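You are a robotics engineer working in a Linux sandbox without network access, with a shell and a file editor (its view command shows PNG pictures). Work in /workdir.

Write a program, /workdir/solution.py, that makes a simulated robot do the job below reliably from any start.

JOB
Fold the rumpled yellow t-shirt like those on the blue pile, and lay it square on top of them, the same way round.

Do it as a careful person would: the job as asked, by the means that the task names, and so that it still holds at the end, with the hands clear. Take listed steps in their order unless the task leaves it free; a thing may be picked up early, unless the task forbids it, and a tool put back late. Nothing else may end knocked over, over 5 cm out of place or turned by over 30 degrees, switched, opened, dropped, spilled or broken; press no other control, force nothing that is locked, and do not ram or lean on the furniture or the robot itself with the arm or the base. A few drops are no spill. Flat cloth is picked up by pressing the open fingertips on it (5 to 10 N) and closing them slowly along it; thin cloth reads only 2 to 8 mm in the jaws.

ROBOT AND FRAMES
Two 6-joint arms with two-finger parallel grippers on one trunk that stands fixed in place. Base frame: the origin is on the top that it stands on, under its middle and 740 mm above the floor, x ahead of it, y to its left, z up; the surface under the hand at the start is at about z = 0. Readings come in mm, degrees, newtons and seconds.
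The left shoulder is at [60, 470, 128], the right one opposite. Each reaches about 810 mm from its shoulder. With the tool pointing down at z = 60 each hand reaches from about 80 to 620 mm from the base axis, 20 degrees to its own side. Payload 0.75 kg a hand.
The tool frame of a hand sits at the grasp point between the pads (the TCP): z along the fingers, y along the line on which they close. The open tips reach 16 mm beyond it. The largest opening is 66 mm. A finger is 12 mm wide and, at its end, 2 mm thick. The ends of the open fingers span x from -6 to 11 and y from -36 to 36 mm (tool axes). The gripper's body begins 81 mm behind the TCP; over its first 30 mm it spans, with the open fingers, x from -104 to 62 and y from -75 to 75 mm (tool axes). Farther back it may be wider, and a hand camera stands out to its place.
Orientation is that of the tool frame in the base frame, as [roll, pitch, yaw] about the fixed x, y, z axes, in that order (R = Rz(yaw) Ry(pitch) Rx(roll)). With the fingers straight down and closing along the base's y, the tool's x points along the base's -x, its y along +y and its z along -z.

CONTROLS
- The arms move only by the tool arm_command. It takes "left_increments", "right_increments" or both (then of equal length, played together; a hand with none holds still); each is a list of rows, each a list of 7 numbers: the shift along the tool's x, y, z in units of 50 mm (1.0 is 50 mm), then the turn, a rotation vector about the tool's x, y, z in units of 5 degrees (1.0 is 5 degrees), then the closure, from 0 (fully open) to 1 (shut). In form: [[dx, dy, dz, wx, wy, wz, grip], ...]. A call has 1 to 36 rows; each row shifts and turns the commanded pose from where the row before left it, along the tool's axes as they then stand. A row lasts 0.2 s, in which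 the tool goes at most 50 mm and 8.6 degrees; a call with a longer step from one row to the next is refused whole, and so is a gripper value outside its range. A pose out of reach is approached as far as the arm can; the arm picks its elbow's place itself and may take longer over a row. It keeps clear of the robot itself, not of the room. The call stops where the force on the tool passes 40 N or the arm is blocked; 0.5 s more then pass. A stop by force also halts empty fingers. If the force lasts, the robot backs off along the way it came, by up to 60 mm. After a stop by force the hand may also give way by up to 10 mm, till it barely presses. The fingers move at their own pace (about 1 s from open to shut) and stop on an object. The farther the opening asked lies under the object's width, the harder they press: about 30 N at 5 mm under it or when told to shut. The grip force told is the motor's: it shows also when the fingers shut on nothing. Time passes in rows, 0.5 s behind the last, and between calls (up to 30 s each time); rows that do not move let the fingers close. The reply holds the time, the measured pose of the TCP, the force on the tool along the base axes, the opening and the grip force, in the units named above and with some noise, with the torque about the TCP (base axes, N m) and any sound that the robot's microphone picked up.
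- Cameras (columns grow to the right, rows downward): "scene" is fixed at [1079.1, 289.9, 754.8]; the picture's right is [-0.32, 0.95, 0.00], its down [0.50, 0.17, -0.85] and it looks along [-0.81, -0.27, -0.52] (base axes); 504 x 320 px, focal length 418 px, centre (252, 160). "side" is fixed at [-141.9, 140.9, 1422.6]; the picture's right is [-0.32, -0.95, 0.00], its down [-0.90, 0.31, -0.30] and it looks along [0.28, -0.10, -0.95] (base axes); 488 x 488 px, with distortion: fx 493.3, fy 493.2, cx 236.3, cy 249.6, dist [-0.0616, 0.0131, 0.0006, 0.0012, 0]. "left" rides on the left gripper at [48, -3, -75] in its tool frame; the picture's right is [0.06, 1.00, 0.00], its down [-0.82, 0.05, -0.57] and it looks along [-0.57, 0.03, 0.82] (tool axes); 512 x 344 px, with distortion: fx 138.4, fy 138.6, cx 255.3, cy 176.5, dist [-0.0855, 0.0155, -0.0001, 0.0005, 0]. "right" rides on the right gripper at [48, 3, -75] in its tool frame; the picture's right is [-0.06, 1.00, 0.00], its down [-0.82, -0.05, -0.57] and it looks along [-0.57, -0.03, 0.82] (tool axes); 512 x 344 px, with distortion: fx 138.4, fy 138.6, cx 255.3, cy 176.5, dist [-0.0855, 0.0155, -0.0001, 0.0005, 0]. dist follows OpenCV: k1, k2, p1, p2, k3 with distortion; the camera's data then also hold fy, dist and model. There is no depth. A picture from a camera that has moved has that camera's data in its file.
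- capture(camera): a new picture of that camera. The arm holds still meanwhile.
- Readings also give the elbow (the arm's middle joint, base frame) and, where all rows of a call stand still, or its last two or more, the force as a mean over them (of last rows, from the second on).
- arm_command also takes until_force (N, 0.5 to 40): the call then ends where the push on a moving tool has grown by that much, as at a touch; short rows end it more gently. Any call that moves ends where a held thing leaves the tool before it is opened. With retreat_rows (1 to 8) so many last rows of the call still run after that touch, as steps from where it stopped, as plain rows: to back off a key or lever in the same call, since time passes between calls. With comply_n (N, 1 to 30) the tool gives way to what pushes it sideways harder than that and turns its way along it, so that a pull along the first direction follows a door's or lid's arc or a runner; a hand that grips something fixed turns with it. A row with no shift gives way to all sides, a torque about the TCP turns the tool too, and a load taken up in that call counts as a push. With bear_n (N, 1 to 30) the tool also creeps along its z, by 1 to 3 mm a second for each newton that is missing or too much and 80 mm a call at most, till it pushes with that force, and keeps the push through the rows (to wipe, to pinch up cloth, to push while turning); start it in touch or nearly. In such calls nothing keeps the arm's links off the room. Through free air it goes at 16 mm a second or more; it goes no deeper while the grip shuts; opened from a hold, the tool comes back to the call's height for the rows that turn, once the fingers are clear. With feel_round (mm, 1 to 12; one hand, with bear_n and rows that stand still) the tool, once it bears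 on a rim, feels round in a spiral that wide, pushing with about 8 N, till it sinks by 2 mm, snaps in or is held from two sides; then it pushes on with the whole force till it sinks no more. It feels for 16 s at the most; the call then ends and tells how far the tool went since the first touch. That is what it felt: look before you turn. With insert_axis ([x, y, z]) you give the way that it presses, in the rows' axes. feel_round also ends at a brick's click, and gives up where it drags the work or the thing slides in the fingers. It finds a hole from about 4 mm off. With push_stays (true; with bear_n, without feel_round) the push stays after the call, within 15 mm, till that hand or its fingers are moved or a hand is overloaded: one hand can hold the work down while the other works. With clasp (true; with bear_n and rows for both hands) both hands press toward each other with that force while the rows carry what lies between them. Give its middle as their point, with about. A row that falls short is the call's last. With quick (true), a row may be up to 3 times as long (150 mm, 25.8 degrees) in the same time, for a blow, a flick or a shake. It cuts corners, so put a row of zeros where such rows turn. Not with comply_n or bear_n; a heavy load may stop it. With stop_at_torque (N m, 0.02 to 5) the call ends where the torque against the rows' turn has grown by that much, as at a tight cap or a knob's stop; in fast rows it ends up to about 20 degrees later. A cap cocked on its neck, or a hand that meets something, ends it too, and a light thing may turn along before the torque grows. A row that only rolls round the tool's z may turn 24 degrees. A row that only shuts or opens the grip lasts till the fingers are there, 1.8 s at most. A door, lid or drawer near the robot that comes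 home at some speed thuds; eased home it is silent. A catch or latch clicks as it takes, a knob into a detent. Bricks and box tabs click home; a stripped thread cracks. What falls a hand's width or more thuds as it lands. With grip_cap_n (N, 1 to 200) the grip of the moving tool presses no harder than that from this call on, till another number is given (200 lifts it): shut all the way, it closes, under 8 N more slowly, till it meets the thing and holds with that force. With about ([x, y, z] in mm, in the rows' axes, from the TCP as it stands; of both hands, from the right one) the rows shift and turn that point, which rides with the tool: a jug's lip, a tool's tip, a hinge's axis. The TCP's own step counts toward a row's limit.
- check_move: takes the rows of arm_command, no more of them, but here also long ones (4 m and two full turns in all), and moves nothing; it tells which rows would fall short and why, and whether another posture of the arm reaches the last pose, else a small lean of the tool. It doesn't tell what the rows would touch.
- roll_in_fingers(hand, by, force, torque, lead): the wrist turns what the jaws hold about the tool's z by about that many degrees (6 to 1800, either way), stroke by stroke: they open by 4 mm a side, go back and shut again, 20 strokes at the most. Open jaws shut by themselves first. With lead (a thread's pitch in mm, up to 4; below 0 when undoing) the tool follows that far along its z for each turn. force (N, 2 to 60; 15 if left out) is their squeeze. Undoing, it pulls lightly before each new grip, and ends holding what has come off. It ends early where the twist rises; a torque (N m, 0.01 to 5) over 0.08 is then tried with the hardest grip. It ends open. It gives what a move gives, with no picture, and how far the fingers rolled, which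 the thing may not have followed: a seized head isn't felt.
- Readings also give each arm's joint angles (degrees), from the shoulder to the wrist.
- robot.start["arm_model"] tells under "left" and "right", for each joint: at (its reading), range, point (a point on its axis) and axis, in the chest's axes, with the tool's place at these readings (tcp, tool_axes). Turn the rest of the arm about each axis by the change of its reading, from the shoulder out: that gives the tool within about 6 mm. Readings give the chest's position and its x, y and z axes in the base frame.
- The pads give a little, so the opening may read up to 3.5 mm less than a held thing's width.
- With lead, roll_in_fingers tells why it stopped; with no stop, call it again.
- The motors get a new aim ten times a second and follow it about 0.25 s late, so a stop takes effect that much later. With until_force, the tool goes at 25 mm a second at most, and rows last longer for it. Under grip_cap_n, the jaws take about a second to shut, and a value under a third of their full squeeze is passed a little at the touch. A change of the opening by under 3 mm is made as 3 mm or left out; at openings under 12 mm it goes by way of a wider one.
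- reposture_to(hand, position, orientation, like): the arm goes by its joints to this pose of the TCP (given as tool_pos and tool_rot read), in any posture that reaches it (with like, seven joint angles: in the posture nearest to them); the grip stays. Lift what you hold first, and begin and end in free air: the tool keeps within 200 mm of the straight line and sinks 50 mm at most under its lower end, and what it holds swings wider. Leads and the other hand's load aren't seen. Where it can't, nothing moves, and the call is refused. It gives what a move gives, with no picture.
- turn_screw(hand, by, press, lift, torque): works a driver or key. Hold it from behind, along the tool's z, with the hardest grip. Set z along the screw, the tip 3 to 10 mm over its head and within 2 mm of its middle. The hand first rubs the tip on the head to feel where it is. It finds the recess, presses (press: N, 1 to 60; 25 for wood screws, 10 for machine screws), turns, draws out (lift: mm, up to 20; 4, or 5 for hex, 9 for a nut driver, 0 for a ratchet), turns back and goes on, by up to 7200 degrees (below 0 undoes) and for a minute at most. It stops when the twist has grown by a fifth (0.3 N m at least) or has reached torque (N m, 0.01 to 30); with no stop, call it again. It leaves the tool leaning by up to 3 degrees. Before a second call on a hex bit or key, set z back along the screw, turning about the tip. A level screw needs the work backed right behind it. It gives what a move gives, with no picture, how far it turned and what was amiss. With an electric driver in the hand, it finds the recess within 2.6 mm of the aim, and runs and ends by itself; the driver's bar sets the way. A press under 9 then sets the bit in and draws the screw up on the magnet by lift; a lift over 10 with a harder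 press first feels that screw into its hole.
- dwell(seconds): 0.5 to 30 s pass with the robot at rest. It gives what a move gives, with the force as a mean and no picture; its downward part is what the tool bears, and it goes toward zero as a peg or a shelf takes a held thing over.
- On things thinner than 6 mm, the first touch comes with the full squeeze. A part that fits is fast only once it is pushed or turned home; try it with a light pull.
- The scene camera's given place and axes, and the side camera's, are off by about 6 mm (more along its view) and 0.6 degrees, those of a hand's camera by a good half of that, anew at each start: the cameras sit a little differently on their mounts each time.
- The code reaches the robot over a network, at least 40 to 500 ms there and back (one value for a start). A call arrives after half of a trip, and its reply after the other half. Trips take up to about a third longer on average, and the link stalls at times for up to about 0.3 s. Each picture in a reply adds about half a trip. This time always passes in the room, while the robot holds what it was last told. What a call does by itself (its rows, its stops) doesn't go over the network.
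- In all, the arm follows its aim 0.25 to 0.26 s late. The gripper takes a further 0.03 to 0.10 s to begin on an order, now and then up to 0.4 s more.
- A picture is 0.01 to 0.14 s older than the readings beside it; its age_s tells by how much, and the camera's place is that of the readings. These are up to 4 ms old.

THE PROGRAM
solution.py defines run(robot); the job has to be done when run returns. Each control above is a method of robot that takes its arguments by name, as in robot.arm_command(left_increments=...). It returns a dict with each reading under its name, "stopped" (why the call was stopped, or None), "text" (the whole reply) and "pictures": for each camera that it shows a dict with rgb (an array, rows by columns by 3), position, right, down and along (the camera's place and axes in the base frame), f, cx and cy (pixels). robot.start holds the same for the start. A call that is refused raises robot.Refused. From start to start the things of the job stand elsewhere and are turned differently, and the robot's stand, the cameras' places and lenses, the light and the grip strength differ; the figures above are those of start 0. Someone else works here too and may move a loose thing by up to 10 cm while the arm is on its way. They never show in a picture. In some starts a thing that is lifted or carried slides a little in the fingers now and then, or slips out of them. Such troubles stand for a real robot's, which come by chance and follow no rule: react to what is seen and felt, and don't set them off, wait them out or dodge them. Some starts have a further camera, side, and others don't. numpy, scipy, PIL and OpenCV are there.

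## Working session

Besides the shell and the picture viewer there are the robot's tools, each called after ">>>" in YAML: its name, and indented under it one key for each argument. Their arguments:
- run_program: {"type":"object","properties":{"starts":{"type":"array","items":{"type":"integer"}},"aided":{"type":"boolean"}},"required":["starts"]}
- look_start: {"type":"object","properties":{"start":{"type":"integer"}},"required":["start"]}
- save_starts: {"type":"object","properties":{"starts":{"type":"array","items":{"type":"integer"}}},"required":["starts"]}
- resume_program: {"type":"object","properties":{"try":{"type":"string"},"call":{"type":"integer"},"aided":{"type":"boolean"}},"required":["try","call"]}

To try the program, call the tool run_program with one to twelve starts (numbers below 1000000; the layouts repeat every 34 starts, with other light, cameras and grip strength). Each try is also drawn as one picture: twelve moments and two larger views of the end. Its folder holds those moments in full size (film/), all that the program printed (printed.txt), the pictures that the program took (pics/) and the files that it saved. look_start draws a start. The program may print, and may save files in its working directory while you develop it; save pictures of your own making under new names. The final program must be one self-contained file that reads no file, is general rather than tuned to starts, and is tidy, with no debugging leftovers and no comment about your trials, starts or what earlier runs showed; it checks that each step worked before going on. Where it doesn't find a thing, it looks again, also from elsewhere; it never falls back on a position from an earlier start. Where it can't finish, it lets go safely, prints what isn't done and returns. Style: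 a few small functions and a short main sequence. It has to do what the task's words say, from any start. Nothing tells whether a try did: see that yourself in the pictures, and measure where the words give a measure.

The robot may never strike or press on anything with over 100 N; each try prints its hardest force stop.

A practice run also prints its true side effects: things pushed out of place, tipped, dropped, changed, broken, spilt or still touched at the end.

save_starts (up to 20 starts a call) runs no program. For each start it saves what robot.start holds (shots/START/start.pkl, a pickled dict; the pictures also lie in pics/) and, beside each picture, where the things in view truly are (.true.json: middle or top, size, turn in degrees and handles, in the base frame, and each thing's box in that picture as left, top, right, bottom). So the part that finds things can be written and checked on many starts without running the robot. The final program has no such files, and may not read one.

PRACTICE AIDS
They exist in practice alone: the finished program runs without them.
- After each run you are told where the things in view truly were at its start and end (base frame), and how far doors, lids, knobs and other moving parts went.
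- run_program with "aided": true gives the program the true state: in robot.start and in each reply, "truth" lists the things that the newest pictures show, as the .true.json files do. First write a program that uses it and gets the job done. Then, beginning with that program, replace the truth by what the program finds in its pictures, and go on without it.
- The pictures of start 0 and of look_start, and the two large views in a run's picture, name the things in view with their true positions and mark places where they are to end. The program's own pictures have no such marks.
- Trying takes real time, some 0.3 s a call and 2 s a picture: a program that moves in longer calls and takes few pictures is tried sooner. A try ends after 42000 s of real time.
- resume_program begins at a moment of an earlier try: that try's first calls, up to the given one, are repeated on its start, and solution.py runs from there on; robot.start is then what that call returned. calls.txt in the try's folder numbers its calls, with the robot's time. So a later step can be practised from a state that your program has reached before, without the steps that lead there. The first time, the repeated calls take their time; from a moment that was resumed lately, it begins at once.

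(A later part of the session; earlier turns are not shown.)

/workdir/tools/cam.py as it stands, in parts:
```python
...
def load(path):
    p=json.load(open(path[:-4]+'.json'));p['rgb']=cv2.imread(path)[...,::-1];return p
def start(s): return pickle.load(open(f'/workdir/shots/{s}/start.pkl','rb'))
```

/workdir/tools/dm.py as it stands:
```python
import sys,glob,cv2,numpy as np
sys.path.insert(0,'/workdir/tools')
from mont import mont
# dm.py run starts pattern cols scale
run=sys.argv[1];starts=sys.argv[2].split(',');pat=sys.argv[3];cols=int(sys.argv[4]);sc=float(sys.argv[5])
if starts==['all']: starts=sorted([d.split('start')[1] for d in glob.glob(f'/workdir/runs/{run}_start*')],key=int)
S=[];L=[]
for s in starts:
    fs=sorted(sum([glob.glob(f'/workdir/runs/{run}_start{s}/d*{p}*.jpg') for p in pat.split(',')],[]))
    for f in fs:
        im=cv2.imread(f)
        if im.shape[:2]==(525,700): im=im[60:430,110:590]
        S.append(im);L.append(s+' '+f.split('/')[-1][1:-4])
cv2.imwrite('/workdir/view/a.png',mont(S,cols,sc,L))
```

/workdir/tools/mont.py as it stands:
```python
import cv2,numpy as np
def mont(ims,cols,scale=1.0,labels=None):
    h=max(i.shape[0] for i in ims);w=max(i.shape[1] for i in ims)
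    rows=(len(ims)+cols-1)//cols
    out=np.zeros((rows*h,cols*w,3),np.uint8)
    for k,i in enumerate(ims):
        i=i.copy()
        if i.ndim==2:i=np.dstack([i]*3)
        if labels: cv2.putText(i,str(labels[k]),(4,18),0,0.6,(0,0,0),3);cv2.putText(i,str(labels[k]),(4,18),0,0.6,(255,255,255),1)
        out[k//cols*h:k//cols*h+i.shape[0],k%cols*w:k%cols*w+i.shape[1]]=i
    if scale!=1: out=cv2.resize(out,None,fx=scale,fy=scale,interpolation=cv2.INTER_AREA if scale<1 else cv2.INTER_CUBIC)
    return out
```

View /workdir/view/a.png

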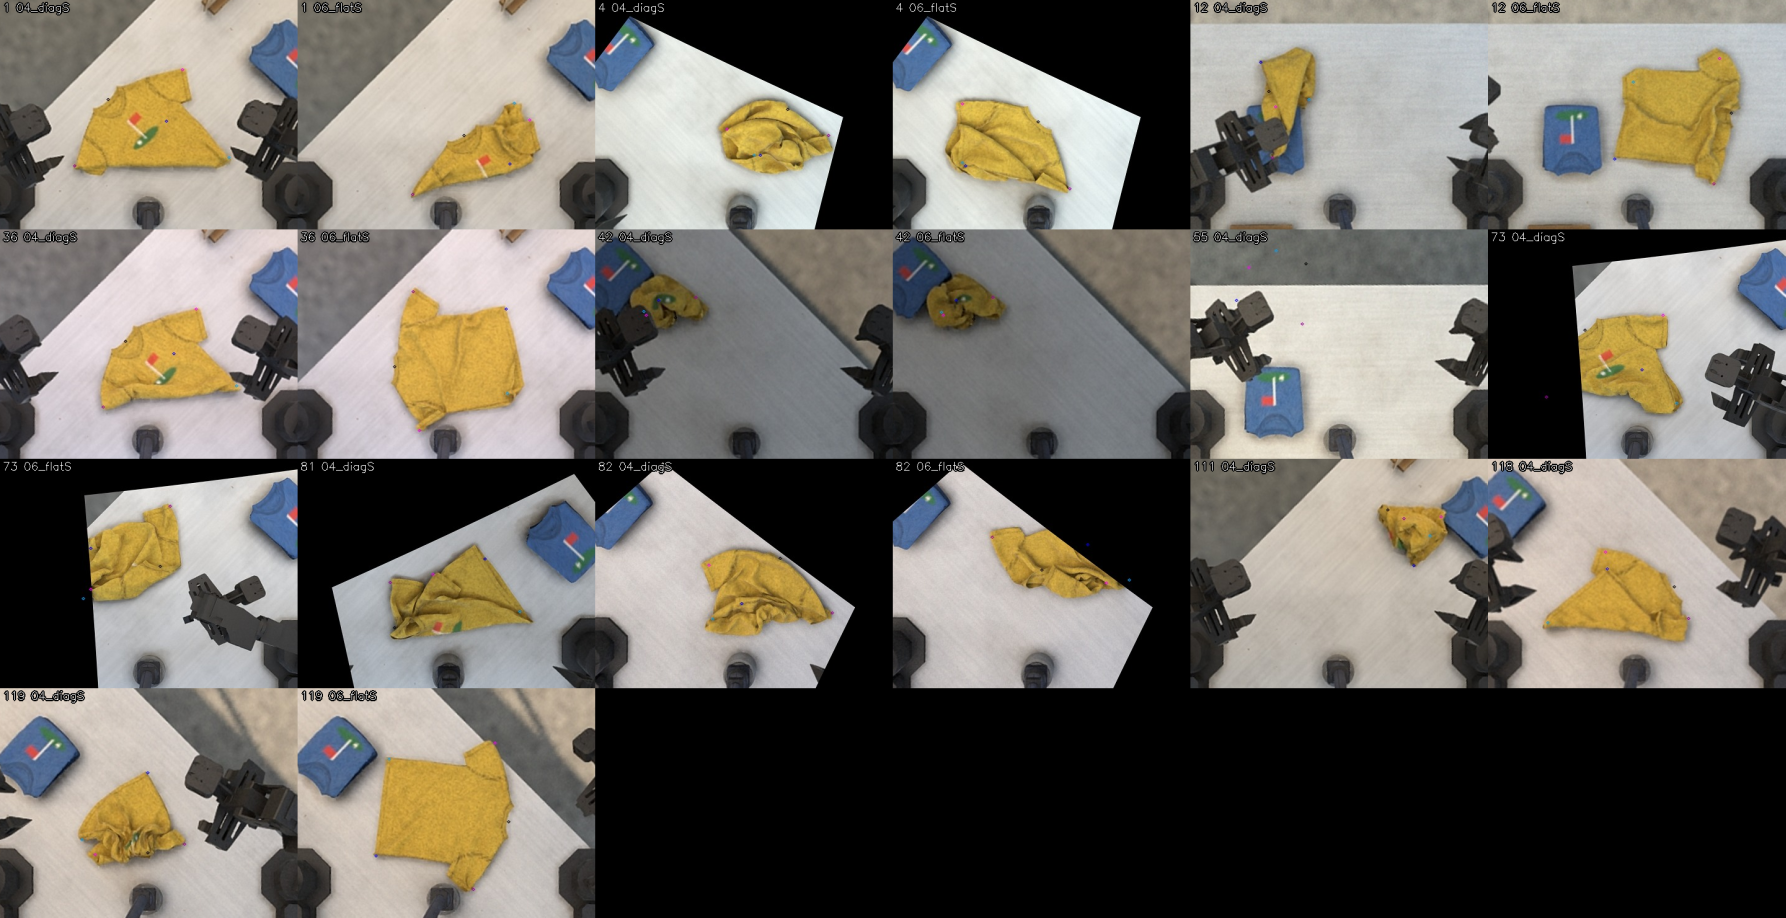

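```bash
cd /workdir; for s in 42 55 111 81 118; do echo == $s; grep -v truth runs/008_start$s/log.txt | cut -c9-170 | head -26 | tail -23; done
```

```text
== 42
t=16.4 | l [241, 303, 170] e[1, 1, 0] w7.6 F[3, -3, 1] | r [205, -84, 299] e[-2, 1, -1] w66.0 F[0, 1, 2]  
t=18.6 | r [255, 51, 133] e[1, -4, -7] w66.0 F[-4, -11, -3]  
t=20.6 | r [250, 36, 17] e[2, -1, 1] w50.2 F[1, -1, 5]  
t=27.9 | r [250, 37, 16] e[2, -1, 0] w4.0 F[-1, -4, 5]  
pinched {'right': 4.0}
t=30.5 | l [241, 344, 265] e[1, 2, -5] w65.7 F[0, -1, -4] | r [248, 32, 52] e[0, -5, -24] w4.0 F[0, 0, -4]  
t=38.2 | l [208, 87, 296] e[1, 2, -4] w65.7 F[-1, 5, -2] | r [241, -313, 327] e[1, 0, -3] w3.6 F[3, 3, 3]  
t=40.5 | l [223, -90, 132] e[1, 7, -8] w65.7 F[-1, 10, -2]  
t=42.9 | l [214, -114, 16] e[6, 0, 0] w50.2 F[-2, 10, 6]  
t=49.8 | l [218, -115, 16] e[10, 0, 0] w8.2 F[2, -4, 7]  
pinched {'left': 8.2}
t=54.9 | l [439, 263, 330] e[269, 0, 270] w7.9 F[-8, 4, -7] | r [434, -241, 334] e[264, -3, 274] w0.0 F[-8, -4, -7] stopped in row 21 (right hand): the held thing
t=57.6 | l [443, 262, 454] e[4, -1, -7] w39.9 F[-2, 0, -3] | r [438, -240, 458] e[4, 1, -5] w39.9 F[4, 3, 6]  
t=59.8 | l [190, 198, 402] e[3, 1, 2] w66.0 F[2, -3, 5] | r [187, -200, 400] e[-1, -3, 0] w66.0 F[3, 4, 4]  
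t=64.9 | l [460, 272, 27] e[8, -5, 11] w34.0 F[0, -1, 10] | r [463, 158, 24] e[1, 2, 8] w34.0 F[-2, -3, 4]  
t=66.7 | l [458, 272, 28] e[6, -5, 12] w17.2 F[-2, 1, 4] | r [464, 162, 24] e[2, 6, 8] w17.2 F[0, 4, 1] stopped in row 3 (left hand): the held thing left the tool
pinched {'left': 17.2, 'right': 17.2}
t=72.2 | l [581, 114, 519] e[-4, -3, -1] w0.0 F[-7, 4, -5] | r [493, -216, 522] e[-4, -8, 2] w0.0 F[-7, -3, -8]  
t=78.2 | l [146, 236, 29] e[5, -1, 1] w0.0 F[1, -1, 3] | r [56, -88, 32] e[3, -1, 4] w0.0 F[1, -1, 1]  
t=81.0 | l [143, 241, 150] e[2, 4, -8] w39.9 F[1, 0, -4] | r [56, -91, 147] e[3, -4, -11] w39.9 F[0, 0, -2]  
t=83.2 | l [184, 199, 394] e[-4, 1, -6] w65.7 F[-1, 3, -4] | r [183, -202, 396] e[-4, -4, -4] w66.0 F[0, 0, -4]  
t=85.9 | l [228, 400, 302] e[-2, 0, 2] w39.6 F[0, -2, 2] | r [226, -404, 304] e[-4, -4, 4] w40.3 F[0, 2, 3]  
face up False
== 55
t=2.7 | l [185, 202, 394] e[-3, 5, -6] w65.9 F[-1, 4, -4] | r [187, -201, 394] e[0, -3, -6] w65.9 F[-2, -4, -4]  
t=6.1 | r [142, -253, 130] e[5, -5, 0] w65.9 F[1, 0, 2]  
t=10.2 | r [160, -239, 43] e[3, -1, -2] w7.4 F[0, 1, 1]  
t=18.2 | l [207, 88, 294] e[-1, 2, -6] w65.9 F[-1, 4, -4] | r [241, -301, 170] e[1, 1, 0] w7.4 F[4, 3, 1]  
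t=20.9 | l [186, -87, 130] e[5, 6, -10] w65.9 F[-1, 5, 0]  
t=24.4 | l [217, -225, 21] e[1, -1, 5] w49.3 F[-2, 8, 7]  
t=27.0 | l [225, -225, 21] e[9, -1, 5] w7.0 F[-1, 9, 8]  
pinched {'left': 7.0}
t=29.9 | l [223, -221, 44] e[7, 3, -32] w6.7 F[4, -15, -2] | r [238, -340, 265] e[-2, 2, -5] w65.9 F[0, 1, -3]  
t=37.6 | l [238, 320, 335] e[-2, 7, 5] w6.4 F[3, -3, 2] | r [209, -87, 293] e[2, -2, -7] w65.9 F[-2, -3, -2]  
t=40.2 | r [238, 81, 130] e[3, -8, -10] w65.9 F[-3, -7, -1]  
t=43.3 | r [292, 179, 18] e[7, 0, 2] w50.2 F[-4, -11, 7]  
t=50.7 | r [287, 183, 18] e[2, 4, 2] w4.5 F[-4, -10, 8]  
pinched {'right': 4.5}
t=56.3 | l [454, 198, 364] e[284, 10, 304] w6.1 F[2, -1, 1] | r [459, -310, 354] e[289, 2, 294] w0.0 F[6, 3, 5] stopped in row 21 (right hand): the held thing lef
t=60.0 | l [456, 194, 486] e[3, -4, -8] w40.0 F[3, -3, 3] | r [458, -311, 480] e[0, -1, -4] w40.0 F[3, 1, 4]  
t=62.5 | l [187, 194, 398] e[-1, -3, -2] w65.9 F[2, -3, 4] | r [184, -195, 400] e[-3, 2, 0] w65.9 F[2, 3, 4]  
t=68.0 | l [455, 327, 22] e[4, -4, 6] w33.9 F[0, 0, 3] | r [374, 122, 18] e[-3, 1, 2] w33.9 F[1, 1, 2]  
t=70.2 | l [454, 328, 16] e[3, -3, 0] w0.0 F[-4, 1, 9] | r [363, 130, 16] e[-14, 8, 0] w0.0 F[-5, -6, 5]  
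pinched {'left': 0.0, 'right': 0.0}
t=71.9 | l [456, 327, 16] e[5, -4, 0] w34.2 F[0, -1, 4] | r [378, 122, 16] e[0, 1, 0] w33.9 F[-6, -12, 7]  
t=73.9 | l [453, 328, 16] e[2, -3, 0] w0.0 F[-2, 0, 5] | r [366, 129, 16] e[-10, 8, 0] w0.0 F[-6, -5, 4]  
pinched {'left': 0.0, 'right': 0.0}
== 111
t=15.8 | l [208, 88, 294] e[0, 2, -6] w66.0 F[-2, 5, -2] | r [240, -300, 171] e[0, 3, 1] w7.8 F[2, 5, 2]  
t=17.7 | l [243, -77, 132] e[3, 6, -8] w66.0 F[-2, 7, -2]  
t=19.9 | l [236, -129, 18] e[3, 3, 2] w49.5 F[-3, 11, 8]  
t=26.5 | l [233, -134, 18] e[0, -2, 2] w5.0 F[-4, 8, 8]  
pinched {'left': 5.0}
t=28.5 | l [232, -128, 48] e[-1, 4, -28] w4.5 F[0, -1, -3] | r [240, -340, 266] e[0, 2, -4] w65.5 F[0, 1, -3]  
t=35.7 | l [240, 311, 330] e[0, -3, 0] w4.5 F[3, -3, 4] | r [207, -88, 296] e[-1, -3, -4] w65.5 F[-1, -5, -3]  
t=37.7 | r [253, 80, 133] e[2, -5, -7] w65.5 F[-2, -8, -2]  
t=39.6 | r [265, 112, 16] e[2, -1, 0] w50.0 F[-3, -11, 3]  
t=43.4 | r [261, 117, 16] e[-1, 5, 0] w4.2 F[-5, -9, 6]  
pinched {'right': 4.2}
t=48.4 | l [429, 248, 324] e[259, -2, 264] w0.0 F[-7, 4, -6] | r [430, -250, 315] e[260, 0, 255] w4.2 F[-7, -3, -6] stopped in row 21 (left hand): the held thing 
t=51.0 | l [433, 246, 450] e[4, -1, -4] w40.0 F[5, -5, 8] | r [434, -249, 441] e[4, 1, -4] w40.2 F[5, 3, 6]  
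t=53.0 | l [189, 198, 400] e[1, 1, 0] w66.0 F[1, -1, 4] | r [190, -199, 398] e[2, -2, -2] w66.0 F[1, 2, 4]  
Traceback (most recent call last):
solution.py", line 340, in run
 main(robot)
 ~~~~^^^^^^^
solution.py", line 379, in main
 side_lay(arms, H, S, 200 if y0 > -100 else 230, y0, False, gap)
solution.py", line 313, in side_lay
ot pinch(arms, {h: (P[h], line) for h in HANDS}, gap): return None
   ~~~~~^^^^^^^^^^^^^^^^^^^^^^^^^^^^^^^^^^^^^^^^^^^^^
== 81
t=2.8 | l [187, 197, 394] e[-1, 0, -6] w66.0 F[-1, 4, -5] | r [186, -200, 396] e[-1, -3, -4] w66.0 F[-1, -3, -4]  
t=5.5 | r [171, -131, 131] e[5, -3, 1] w66.0 F[1, 2, 2]  
t=9.9 | r [172, -81, 42] e[5, -2, -3] w9.1 F[0, -1, 1]  
t=17.4 | l [207, 87, 296] e[0, 1, -4] w66.0 F[-1, 4, -2] | r [240, -301, 170] e[0, 2, 0] w8.8 F[3, 3, 1]  
t=19.6 | l [219, -90, 130] e[3, 8, -10] w66.0 F[-2, 8, -2]  
t=22.0 | l [217, -108, 21] e[5, 2, 5] w50.0 F[-1, 4, 9]  
t=28.9 | l [211, -109, 19] e[-1, 0, 3] w5.4 F[0, -5, 8]  
pinched {'left': 5.4}
t=31.5 | l [210, -105, 58] e[-1, 4, -18] w5.3 F[4, -15, 0] | r [240, -343, 264] e[0, -1, -6] w65.6 F[-1, 1, -4]  
t=39.0 | l [238, 311, 336] e[-2, -2, 6] w5.2 F[2, -3, 3] | r [208, -89, 296] e[0, -4, -4] w65.6 F[-1, -6, -4]  
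t=41.2 | r [233, 79, 131] e[4, -7, -9] w65.6 F[-2, -7, -2]  
t=43.9 | r [249, 156, 17] e[7, -2, 1] w49.8 F[-3, -11, 6]  
t=50.6 | r [240, 161, 17] e[-2, 3, 1] w3.9 F[-4, -10, 7]  
pinched {'right': 3.9}
t=57.3 | l [174, 249, 69] e[4, -1, 9] w4.7 F[1, -6, 1] | r [175, -245, 61] e[5, 5, 1] w2.2 F[2, 4, 1]  
t=59.8 | l [169, 255, 189] e[-1, 5, -1] w39.7 F[1, 1, -3] | r [170, -255, 179] e[0, -5, -11] w40.1 F[1, 0, -2]  
t=61.6 | l [184, 200, 400] e[-4, 3, 0] w66.0 F[0, 4, -6] | r [190, -200, 391] e[2, -2, -9] w65.7 F[0, -3, -6]  
t=65.6 | l [282, 182, 25] e[0, 0, 9] w51.7 F[0, -1, 2] | r [361, -121, 17] e[3, 3, 1] w49.9 F[1, 0, 6]  
t=68.1 | l [283, 182, 16] e[1, 0, 0] w0.0 F[-1, -1, 7] | r [361, -121, 17] e[3, 3, 1] w1.9 F[2, 3, 6]  
pinched {'left': 0.0, 'right': 1.9}
t=69.6 | l [285, 184, 17] e[3, 2, 1] w50.0 F[2, 0, 7]  
t=71.9 | l [277, 183, 16] e[-5, 1, 0] w0.0 F[-3, -2, 4]  
pinched {'left': 0.0, 'right': 1.9}
== 118
t=2.8 | l [188, 198, 400] e[0, 1, 0] w65.9 F[2, -3, 5] | r [190, -198, 394] e[3, -1, -6] w65.9 F[-1, -3, -4]  
t=5.5 | l [293, 132, 129] e[-3, 3, -1] w65.9 F[-3, 5, -2]  
t=9.0 | l [272, 120, 49] e[2, 1, 4] w7.0 F[1, -1, 2]  
t=16.5 | l [240, 300, 170] e[0, -2, 0] w6.7 F[2, -4, 2] | r [208, -89, 294] e[0, -3, -6] w65.9 F[-2, -5, -4]  
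t=18.6 | r [263, 77, 130] e[3, -2, -10] w65.9 F[-3, -10, -3]  
t=20.7 | r [243, 84, 21] e[4, 0, 5] w50.2 F[-4, -9, 9]  
t=27.6 | r [246, 83, 20] e[7, -1, 4] w5.0 F[1, 4, 7]  
pinched {'right': 5.0}
t=29.8 | l [240, 341, 264] e[0, -2, -6] w65.9 F[-1, 0, -2] | r [245, 78, 58] e[5, -6, -18] w4.3 F[1, -1, -3]  
t=37.3 | l [208, 88, 294] e[1, 3, -6] w65.9 F[-2, 5, -4] | r [238, -310, 334] e[-2, 3, 4] w4.3 F[2, 3, 4]  
t=39.4 | l [236, -84, 133] e[5, 4, -7] w65.9 F[-3, 8, -3]  
t=41.5 | l [231, -108, 15] e[4, 2, -1] w49.9 F[-4, 13, 3]  
t=48.3 | l [225, -114, 16] e[-2, -5, 0] w6.6 F[-2, 1, 7]  
pinched {'left': 6.6}
t=54.8 | l [173, 256, 62] e[3, -6, 2] w2.6 F[1, -5, 1] | r [170, -236, 70] e[0, 1, 10] w4.3 F[1, 6, 1]  
t=56.8 | l [169, 261, 179] e[-1, -2, -11] w39.7 F[0, 1, -4] | r [170, -244, 189] e[0, -7, -1] w40.3 F[-1, 0, -3]  
t=58.6 | l [189, 199, 392] e[1, 2, -8] w65.9 F[0, 2, -5] | r [190, -199, 400] e[2, -2, 0] w65.9 F[1, -3, -6]  
t=63.2 | l [332, 93, 19] e[6, -4, 3] w33.9 F[3, -1, 11] | r [171, -167, 24] e[5, -1, 8] w34.1 F[0, 0, 2]  
t=66.1 | l [330, 93, 18] e[4, -4, 2] w2.1 F[0, -1, 7] | r [170, -167, 17] e[4, -1, 1] w0.0 F[0, 0, 10]  
pinched {'left': 2.1, 'right': 0.0}
t=67.5 | r [170, -165, 17] e[4, 1, 1] w33.9 F[0, 1, 5]  
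t=69.4 | r [179, -170, 17] e[13, -4, 1] w0.0 F[4, -2, 4]  
pinched {'left': 2.1, 'right': 0.0}
```

```bash
cd /workdir; python tools/dm.py 008 119,36,12,4 flat,f1,f2,f3,end 6 0.62
```

```text
(no output)
```

View /workdir/view/a.png

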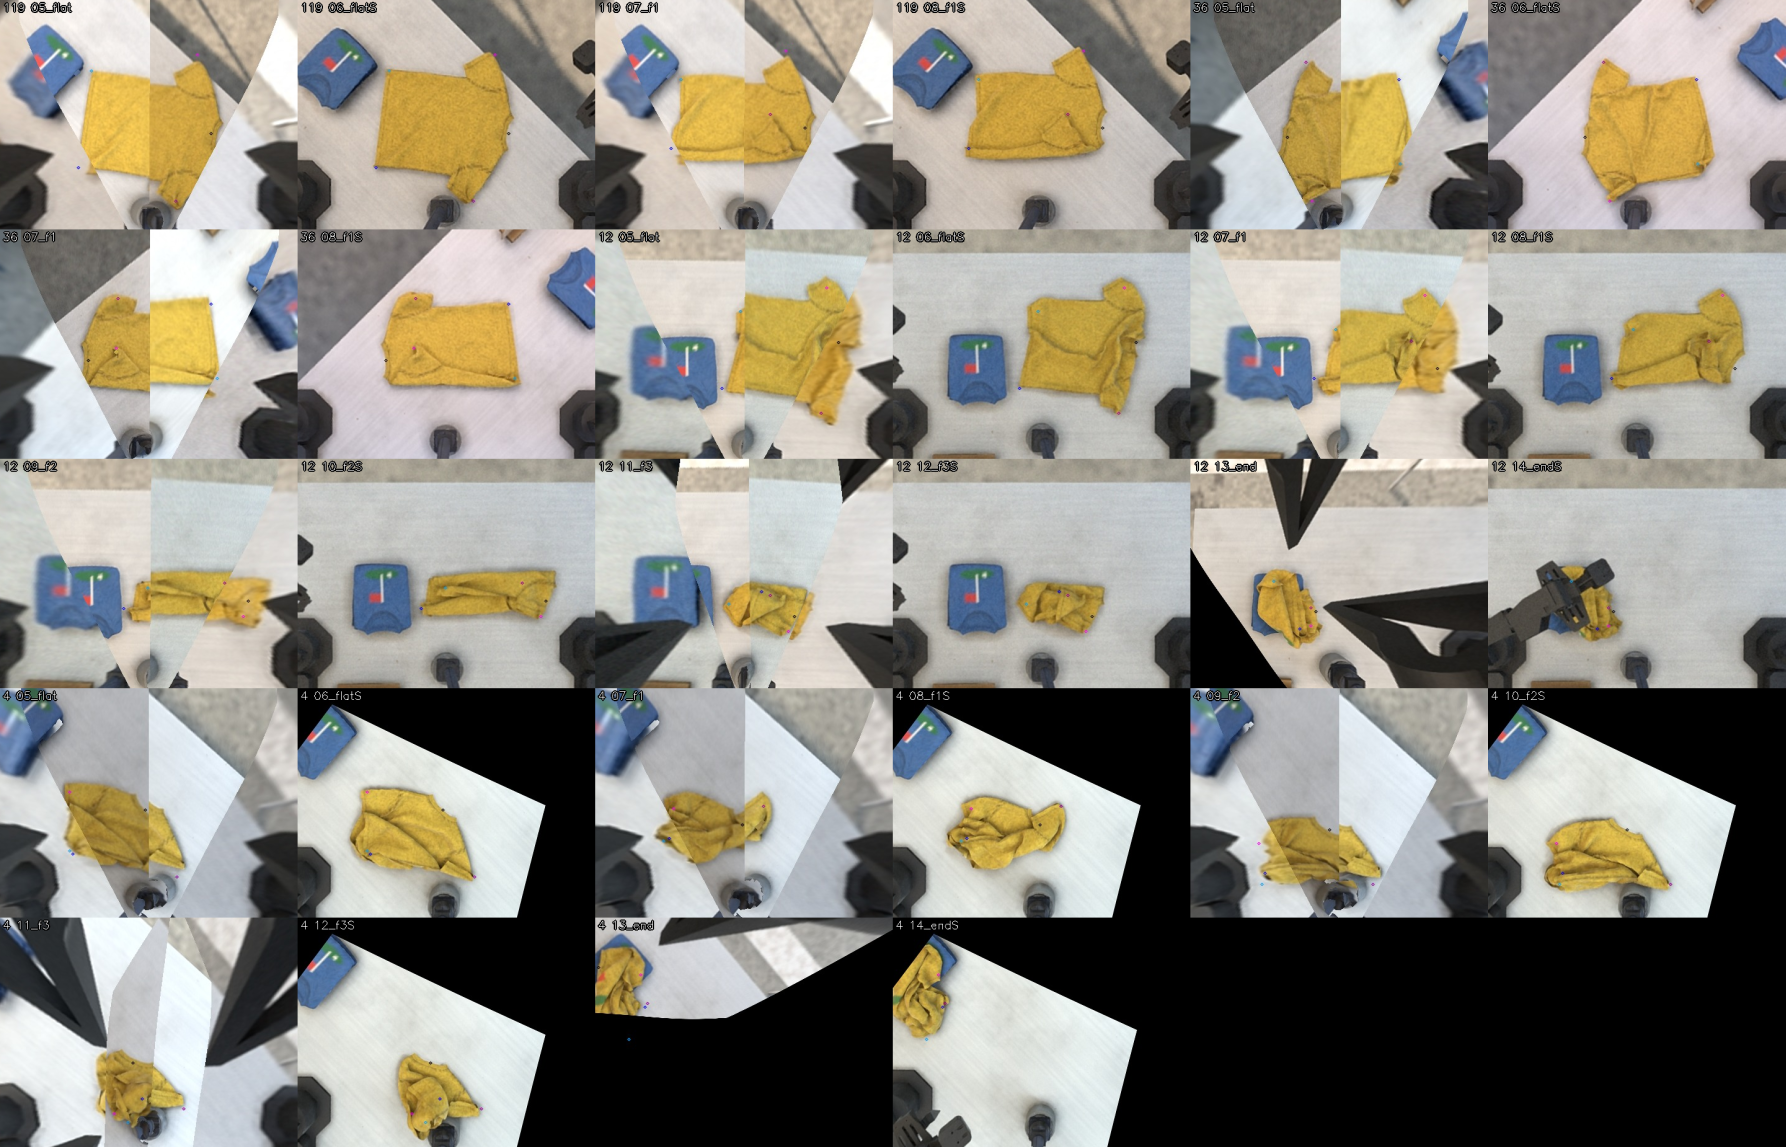

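```bash
cd /workdir; ls runs/008_start119/pics | head -80; grep -n "truth" runs/008_start119/log.txt | tail -8; python - <<'E'
import cv2,numpy as np
a=cv2.imread('runs/008_start119/d06_flatS.jpg')[90:400,200:490]
b=cv2.imread('runs/008_start119/d08_f1S.jpg')[90:400,200:490]
cv2.imwrite('view/a.png',cv2.resize(np.hstack([a,b]),None,fx=3,fy=3,interpolation=cv2.INTER_CUBIC))
E
```

```text
000_left.json
000_left.png
000_right.json
000_right.png
000_scene.json
000_scene.png
000_side.json
000_side.png
002_left.json
002_left.png
003_right.json
003_right.png
006_left.json
006_left.png
010_right.json
010_right.png
012_right.json
012_right.png
020_left.json
020_left.png
022_left.json
022_left.png
030_left.json
030_left.png
031_right.json
031_right.png
032_side.json
032_side.png
041_scene.json
041_scene.png
044_scene.json
044_scene.png
048_left.json
048_left.png
049_right.json
049_right.png
051_side.json
051_side.png
058_scene.json
058_scene.png
061_scene.json
061_scene.png
064_left.json
064_left.png
065_right.json
065_right.png
068_side.json
068_side.png
15:[  797] truth [[295.0, -227.0, 18.0], [287.0, -249.0, 1.0], [166.0, -318.0, 1.0], [258.0, -345.0, 297.0]] [264.0, -335.0, 155.0] 0.17 331.0
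17:[  843] truth [[295.0, -227.0, 18.0], [287.0, -249.0, 1.0], [166.0, -318.0, 1.0], [258.0, -346.0, 298.0]] [263.0, -337.0, 155.0] 0.18 331.0
24:[ 1150] truth [[409.0, 3.0, 2.0], [193.0, 216.0, 6.0], [145.0, 174.0, 1.0], [178.0, -114.0, 1.0]] [150.0, 3.0, 4.0] 0.42 76.0
25:[ 1151] truth [[409.0, 3.0, 2.0], [193.0, 216.0, 6.0], [145.0, 174.0, 1.0], [178.0, -114.0, 1.0]] [150.0, 3.0, 4.0] 0.42 76.0
36:[ 1534] truth [[141.0, 227.0, 12.0], [453.0, 186.0, 2.0], [503.0, -155.0, -3.0], [33.0, -86.0, 14.0]] [250.0, -200.0, 3.0] 0.95 16.0
38:[ 1536] truth [[141.0, 227.0, 12.0], [453.0, 186.0, 2.0], [503.0, -155.0, -3.0], [33.0, -86.0, 14.0]] [250.0, -200.0, 3.0] 0.95 16.0
47:[ 1891] truth [[202.0, 235.0, 25.0], [424.0, 204.0, 2.0], [517.0, -134.0, 6.0], [311.0, -83.0, 18.0]] [269.0, -197.0, 2.0] 0.8 34.0
49:[ 1894] truth [[202.0, 235.0, 25.0], [424.0, 204.0, 2.0], [517.0, -134.0, 6.0], [311.0, -83.0, 18.0]] [269.0, -197.0, 2.0] 0.8 34.0
```

View /workdir/view/a.png

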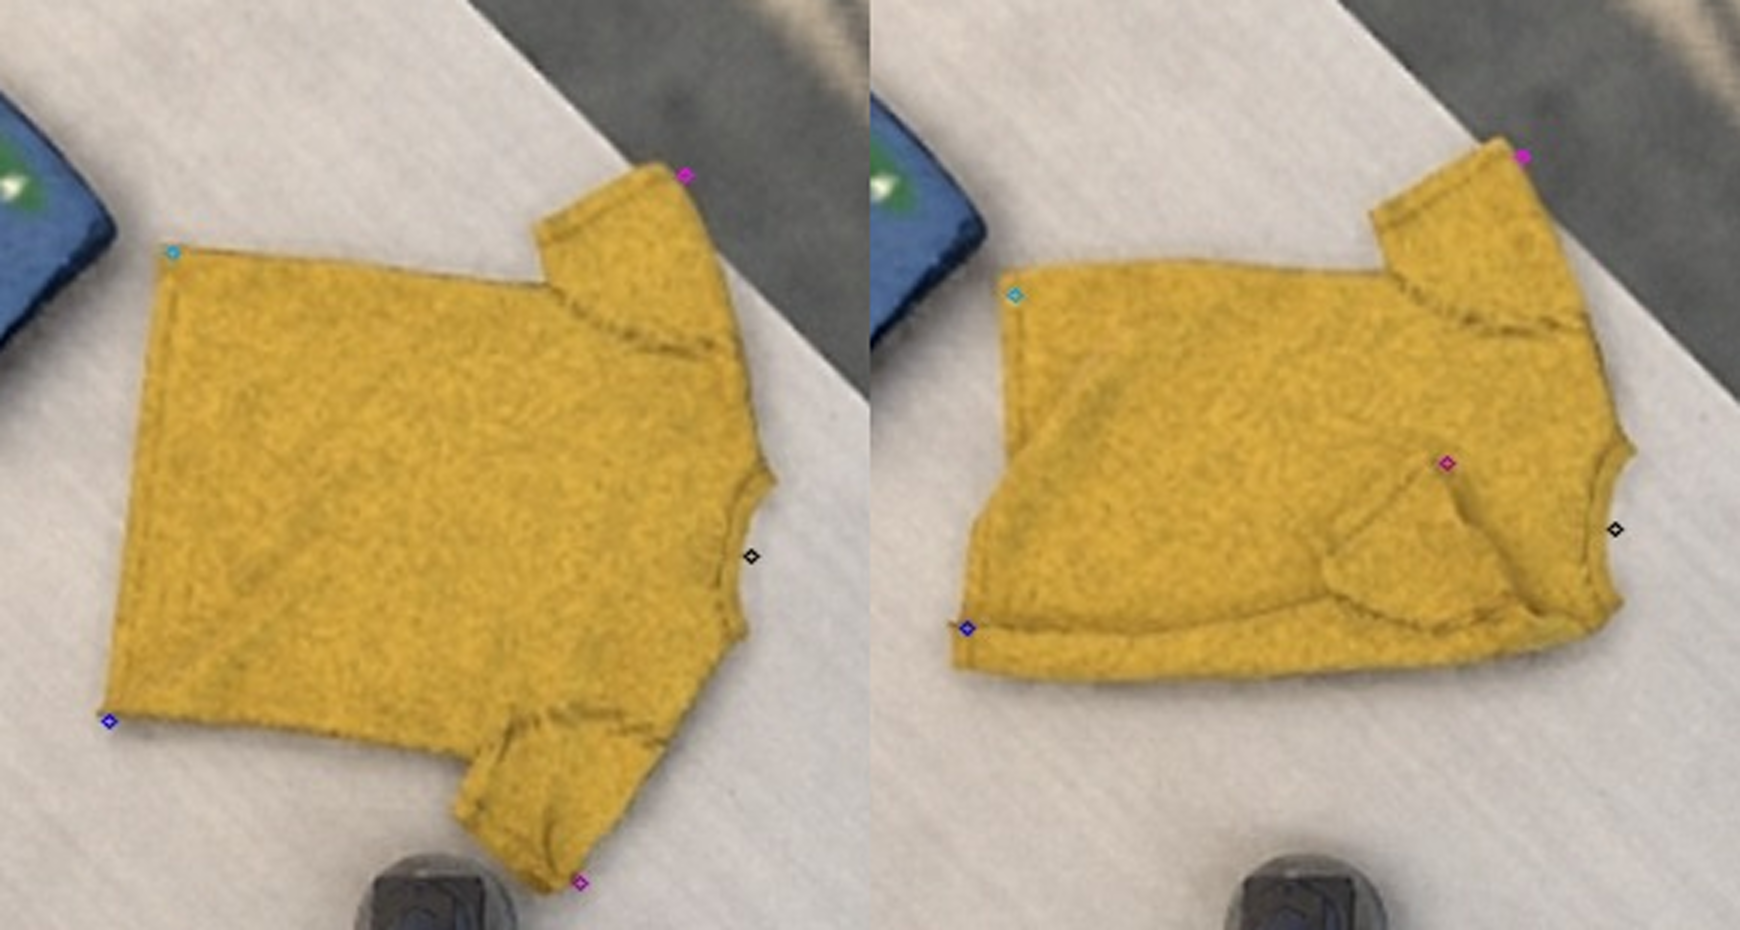

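```bash
cd /workdir; grep -v truth runs/008_start12/log.txt | cut -c9-170 | tail -32; python - <<'E'
import cv2,numpy as np,glob,sys
sys.path.insert(0,'tools')
from mont import mont
fs=sorted(glob.glob('runs/008_start12/pics/*_scene.png'))[1:]+sorted(glob.glob('runs/008_start119/pics/*_scene.png'))[1:]
cv2.imwrite('view/a.png',mont([cv2.imread(f) for f in fs],4,0.95,[f.split('_start')[1] for f in fs]))
E
```

```text
t=102.7 | l [178, 62, 21] e[10, -10, 5] w4.3 F[2, -2, 7] | r [97, -245, 18] e[8, 3, 2] w6.1 F[1, -1, 6]  
pinched {'left': 4.3, 'right': 6.1}
t=107.9 | l [448, -14, 523] e[-10, 1, 3] w2.0 F[-6, 7, -7] | r [365, -344, 521] e[-4, -5, 1] w4.1 F[-4, 1, -7]  
t=114.8 | l [201, 82, 31] e[2, -5, -1] w2.0 F[-3, 5, 1] | r [288, -238, 36] e[1, -1, 4] w4.1 F[-4, -2, 0]  
t=117.4 | l [202, 85, 150] e[3, -2, -12] w40.0 F[0, 0, -3] | r [288, -238, 156] e[1, -1, -6] w40.0 F[-1, 0, -2]  
t=119.6 | l [184, 198, 391] e[-3, 1, -9] w65.5 F[0, 0, -2] | r [188, -200, 395] e[1, -2, -5] w65.5 F[2, 0, -3]  
t=122.5 | l [229, 398, 295] e[-1, -2, -5] w40.0 F[2, -1, 2] | r [230, -401, 302] e[0, -1, 2] w40.0 F[0, 1, 2]  
axis -84.11775440983315
t=126.6 | l [366, 4, 26] e[8, -8, 10] w49.0 F[1, -2, 3] | r [475, -276, 24] e[6, 0, 8] w49.0 F[0, 0, 2]  
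t=133.8 | l [364, 1, 23] e[6, -11, 7] w4.9 F[-3, 3, 6] | r [475, -274, 18] e[6, 2, 2] w5.8 F[0, -1, 7]  
pinched {'left': 4.9, 'right': 5.8}
t=137.8 | l [255, -6, 30] e[14, -6, -4] w4.9 F[4, -7, 5] | r [184, -304, 33] e[7, 2, -1] w2.0 F[2, 1, 2]  
t=140.3 | l [246, -2, 144] e[6, -2, -20] w40.0 F[0, 1, -3] | r [179, -308, 156] e[3, -2, -8] w40.0 F[0, 0, -1]  
t=142.6 | l [182, 196, 387] e[-5, -1, -13] w66.1 F[1, -2, 2] | r [188, -203, 394] e[0, -6, -6] w66.1 F[0, -3, -4]  
t=145.5 | l [228, 398, 289] e[-2, -2, -11] w40.0 F[0, -1, 1] | r [231, -402, 298] e[1, -2, -2] w40.6 F[0, 0, 2]  
t=149.6 | l [217, -15, 24] e[8, -11, 8] w42.9 F[0, 0, 13]  
t=156.6 | l [217, -15, 24] e[8, -11, 8] w4.1 F[2, -6, 8]  
pinched {'left': 4.1}
t=161.0 | l [228, -129, 47] e[7, -3, 2] w4.1 F[-2, 13, -1]  
t=163.7 | l [226, -129, 164] e[5, -4, -12] w40.0 F[2, -10, 1]  
t=166.9 | l [176, 71, 296] e[-4, -4, -4] w64.1 F[0, -5, 4] | r [203, -74, 296] e[3, -7, -4] w63.5 F[-1, -6, -2]  
t=170.3 | l [230, 398, 294] e[0, -2, -6] w40.3 F[2, -1, 4] | r [232, -400, 295] e[2, 0, -5] w39.7 F[2, 1, 3]  
t=174.2 | l [189, 34, 22] e[6, -10, 6] w55.7 F[0, 0, 4]  
t=177.2 | l [190, 31, 22] e[7, -12, 6] w4.3 F[1, -5, 8]  
pinched {'left': 4.3}
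turn 85.11775440983314 150.03624346792645
t=182.8 | l [108, 201, 312] e[-1, -2, -8] w4.1 F[1, -5, 3]  
t=186.8 | l [308, 201, 72] e[-1, -5, -2] w4.3 F[-3, 4, 0]  
t=189.2 | l [307, 204, 194] e[-2, -2, -11] w40.3 F[-1, 0, -3]  
t=194.8 | l [232, 182, 288] e[0, 0, -12] w65.8 F[0, 0, -4]  
t=196.5 | l [199, 200, 339] e[-1, 0, -11] w40.3 F[0, 1, -3]  
{'name': 'yellow t-shirt', 'centre': [189.0, 168.0, 57.0], 'corners': [[85.0, 146.0, 67.0], [148.0, 40.0, 6.0], [326.0, 218.0, 71.0], [274.0, 279.0, 53.0]], 'top_
```

View /workdir/view/a.png

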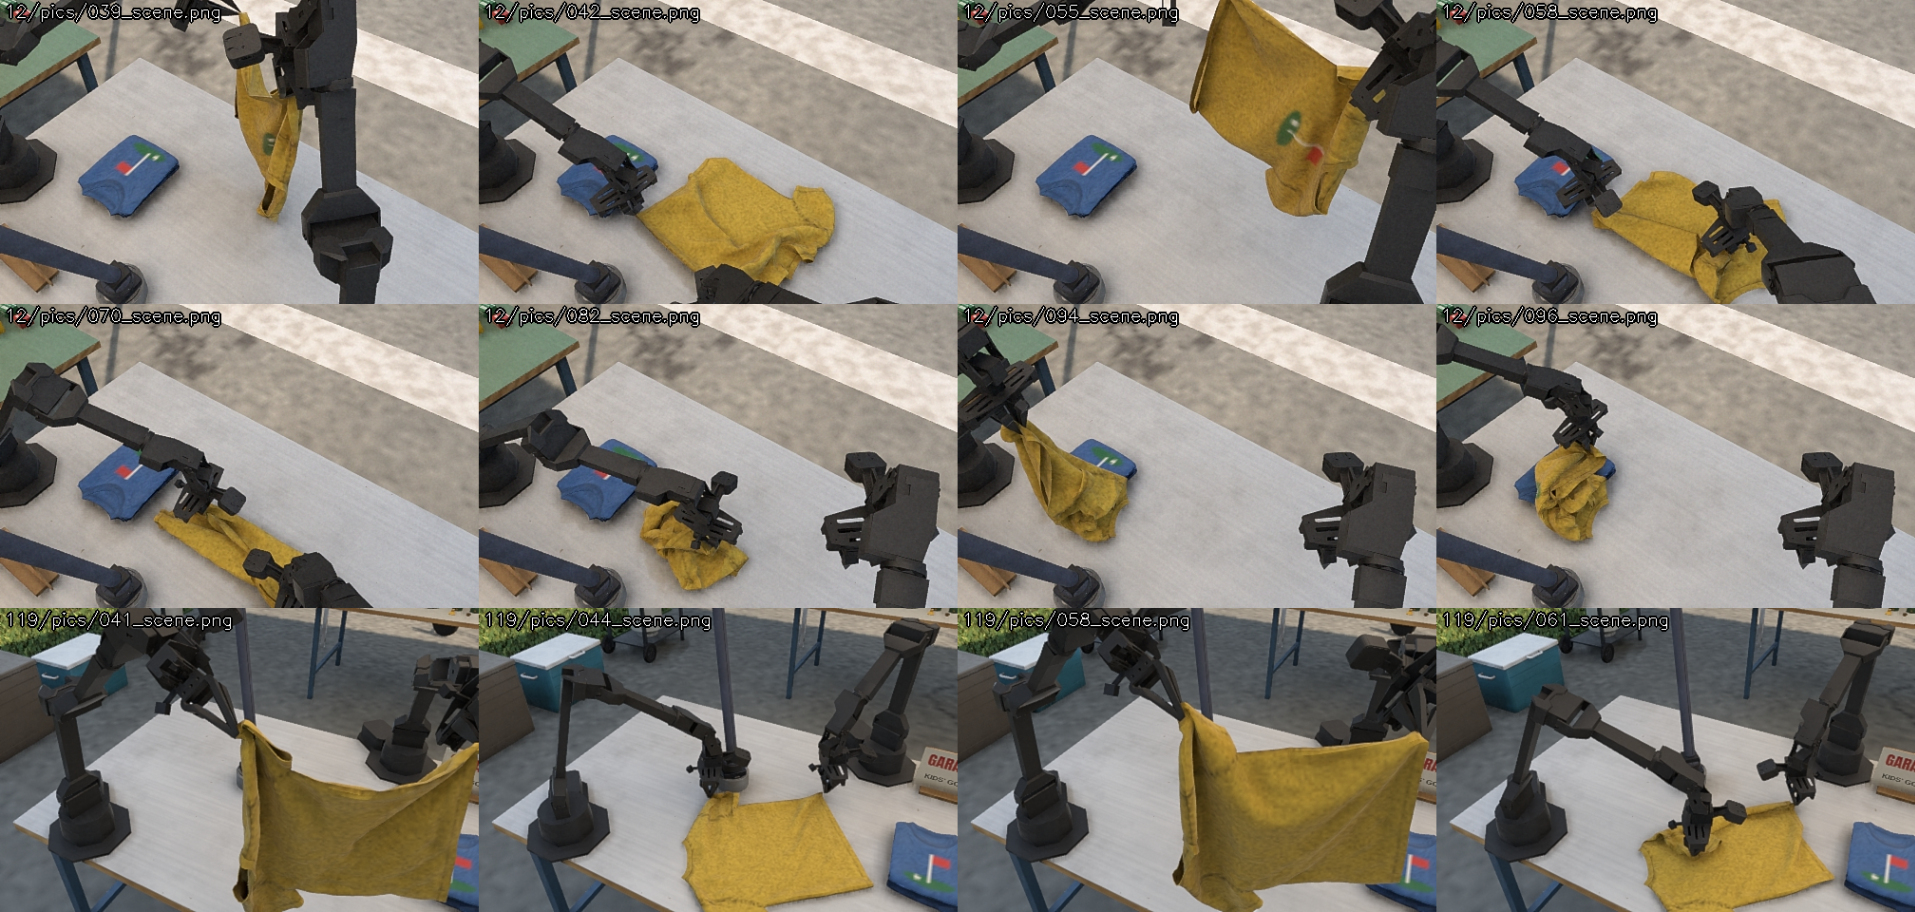

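```bash
cd /workdir; python - <<'E'
import pickle
s=pickle.load(open('shots/17/start.pkl','rb'))
import json
for h in('left',):
    m=s['arm_model'][h]
    print(m.keys() if isinstance(m,dict) else type(m))
    print(json.dumps(m,default=lambda o:o.tolist()))
print([k for k in s])
E
sed -n 44,54p runs/008_start119/calls.txt | cut -c1-150; grep -h "out of reach" runs/008*/log.txt | cut -c1-420 | sed 's/.*\[\"/ /' | sort | uniq -c | head
```

```text
dict_keys(['at', 'range', 'point', 'axis', 'slides', 'tcp', 'tool_axes'])
{"at": [38.42, -1.31, 0.0, 85.86, -0.01, 96.73, 38.13], "range": [[-175.0, 175.0], [-104.0, 70.0], [0.0, 0.0], [2.0, 178.0], [-175.0, 175.0], [-105.0, 126.0], [-175.0, 175.0]], "point": [[60.0, 470.0, -48.0], [60.0, 470.0, 0.0], [60.0, 470.0, 0.0], [101.3, 437.3, 301.3], [257.2, 313.5, 320.3], [335.2, 251.7, 329.8], [333.4, 253.1, 225.1]], "axis": [[0.0, 0.0, -1.0], [0.6214, 0.7835, 0.0], [0.0, 0.0, 0.0], [0.6214, 0.7835, 0.0], [-0.7799, 0.6186, -0.095], [0.6214, 0.7835, 0.0002], [0.0173, -0.014, 0.9998]], "slides": [false, false, false, false, false, false, false], "tcp": [331.9, 254.5, 130.1], "tool_axes": [[-0.9999, 0.0041, 0.0166], [0.0044, 0.9999, 0.0139], [-0.0165, 0.0139, -0.9998]]}
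['stopped', 'text', 't', 'left_tool_pos', 'left_tool_rot', 'left_wrist_force', 'left_torque', 'left_gripper_width', 'left_grip_force', 'left_joint angles', 'left_elbow', 'right_tool_pos', 'right_tool_rot', 'right_wrist_force', 'right_torque', 'right_gripper_width', 'right_grip_force', 'right_joint angles', 'right_elbow', 'chest position', 'chest axes', 'pictures', 'arm_model']
44 120.6 s arm_command
45 121.1 s capture
46 123.3 s arm_command
47 125.7 s arm_command
48 126.1 s capture
49 126.7 s capture
50 129.1 s arm_command
51 129.6 s capture
52 133.4 s arm_command
53 136.8 s arm_command
54 138.6 s arm_command
      3     raise ValueError("out of reach: %s %s" % (hand, np.round(pose)))
      1  left hand out of reach, approached as far as the arm can: row 1 (row 1: the arm can't take that pose from this posture; short by 0.0 mm and 3.0 degrees)"]
      1  left hand out of reach, approached as far as the arm can: row 12 (row 12: the arm would meet the robot's body; short by 26.0 mm and 0.0 degrees)"]
      1  left hand out of reach, approached as far as the arm can: row 14 (row 14: the arm would meet the robot's body; short by 7.0 mm and 0.0 degrees)"]
      1  right hand out of reach, approached as far as the arm can: row 15 (row 15: the arm would meet the robot's body; short by 9.0 mm and 0.0 degrees)"]
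      1 ValueError: out of reach: left [ 412. -252.  133.  -64.    2.    0.   37.]
      1 ValueError: out of reach: right [330. 281. 110.  70.   0.   0.  56.]
      1 ValueError: out of reach: right [388. 249. 128.  64.   0.   0.  35.]
      1 [ 1393] t=70.3 | l [452, 48, 441] e[-28, 45, -79] w1.7 F[6, -5, 2] | r [314, -152, 434] e[-78, 168, -86] w2.0 F[-1, -1, -2]  ['right hand out of reach, approached as far as the arm can: row 17 (row 17: joint 5 at its end (1 is at the shoulder); short by 34.0 mm and 7.0 degrees)']
      1 [ 1512] t=81.0 | l [234, 177, 122] e[93, -35, 94] w4.6 F[1, -9, 0] | r [178, -143, 138] e[125, -31, 110] w2.3 F[3, 9, 1]  ['right hand out of reach, approached as far as the arm can: row 20 (row 20: joint 6 at its end (1 is at the shoulder); short by 35.0 mm and 0.0 degrees)']
```

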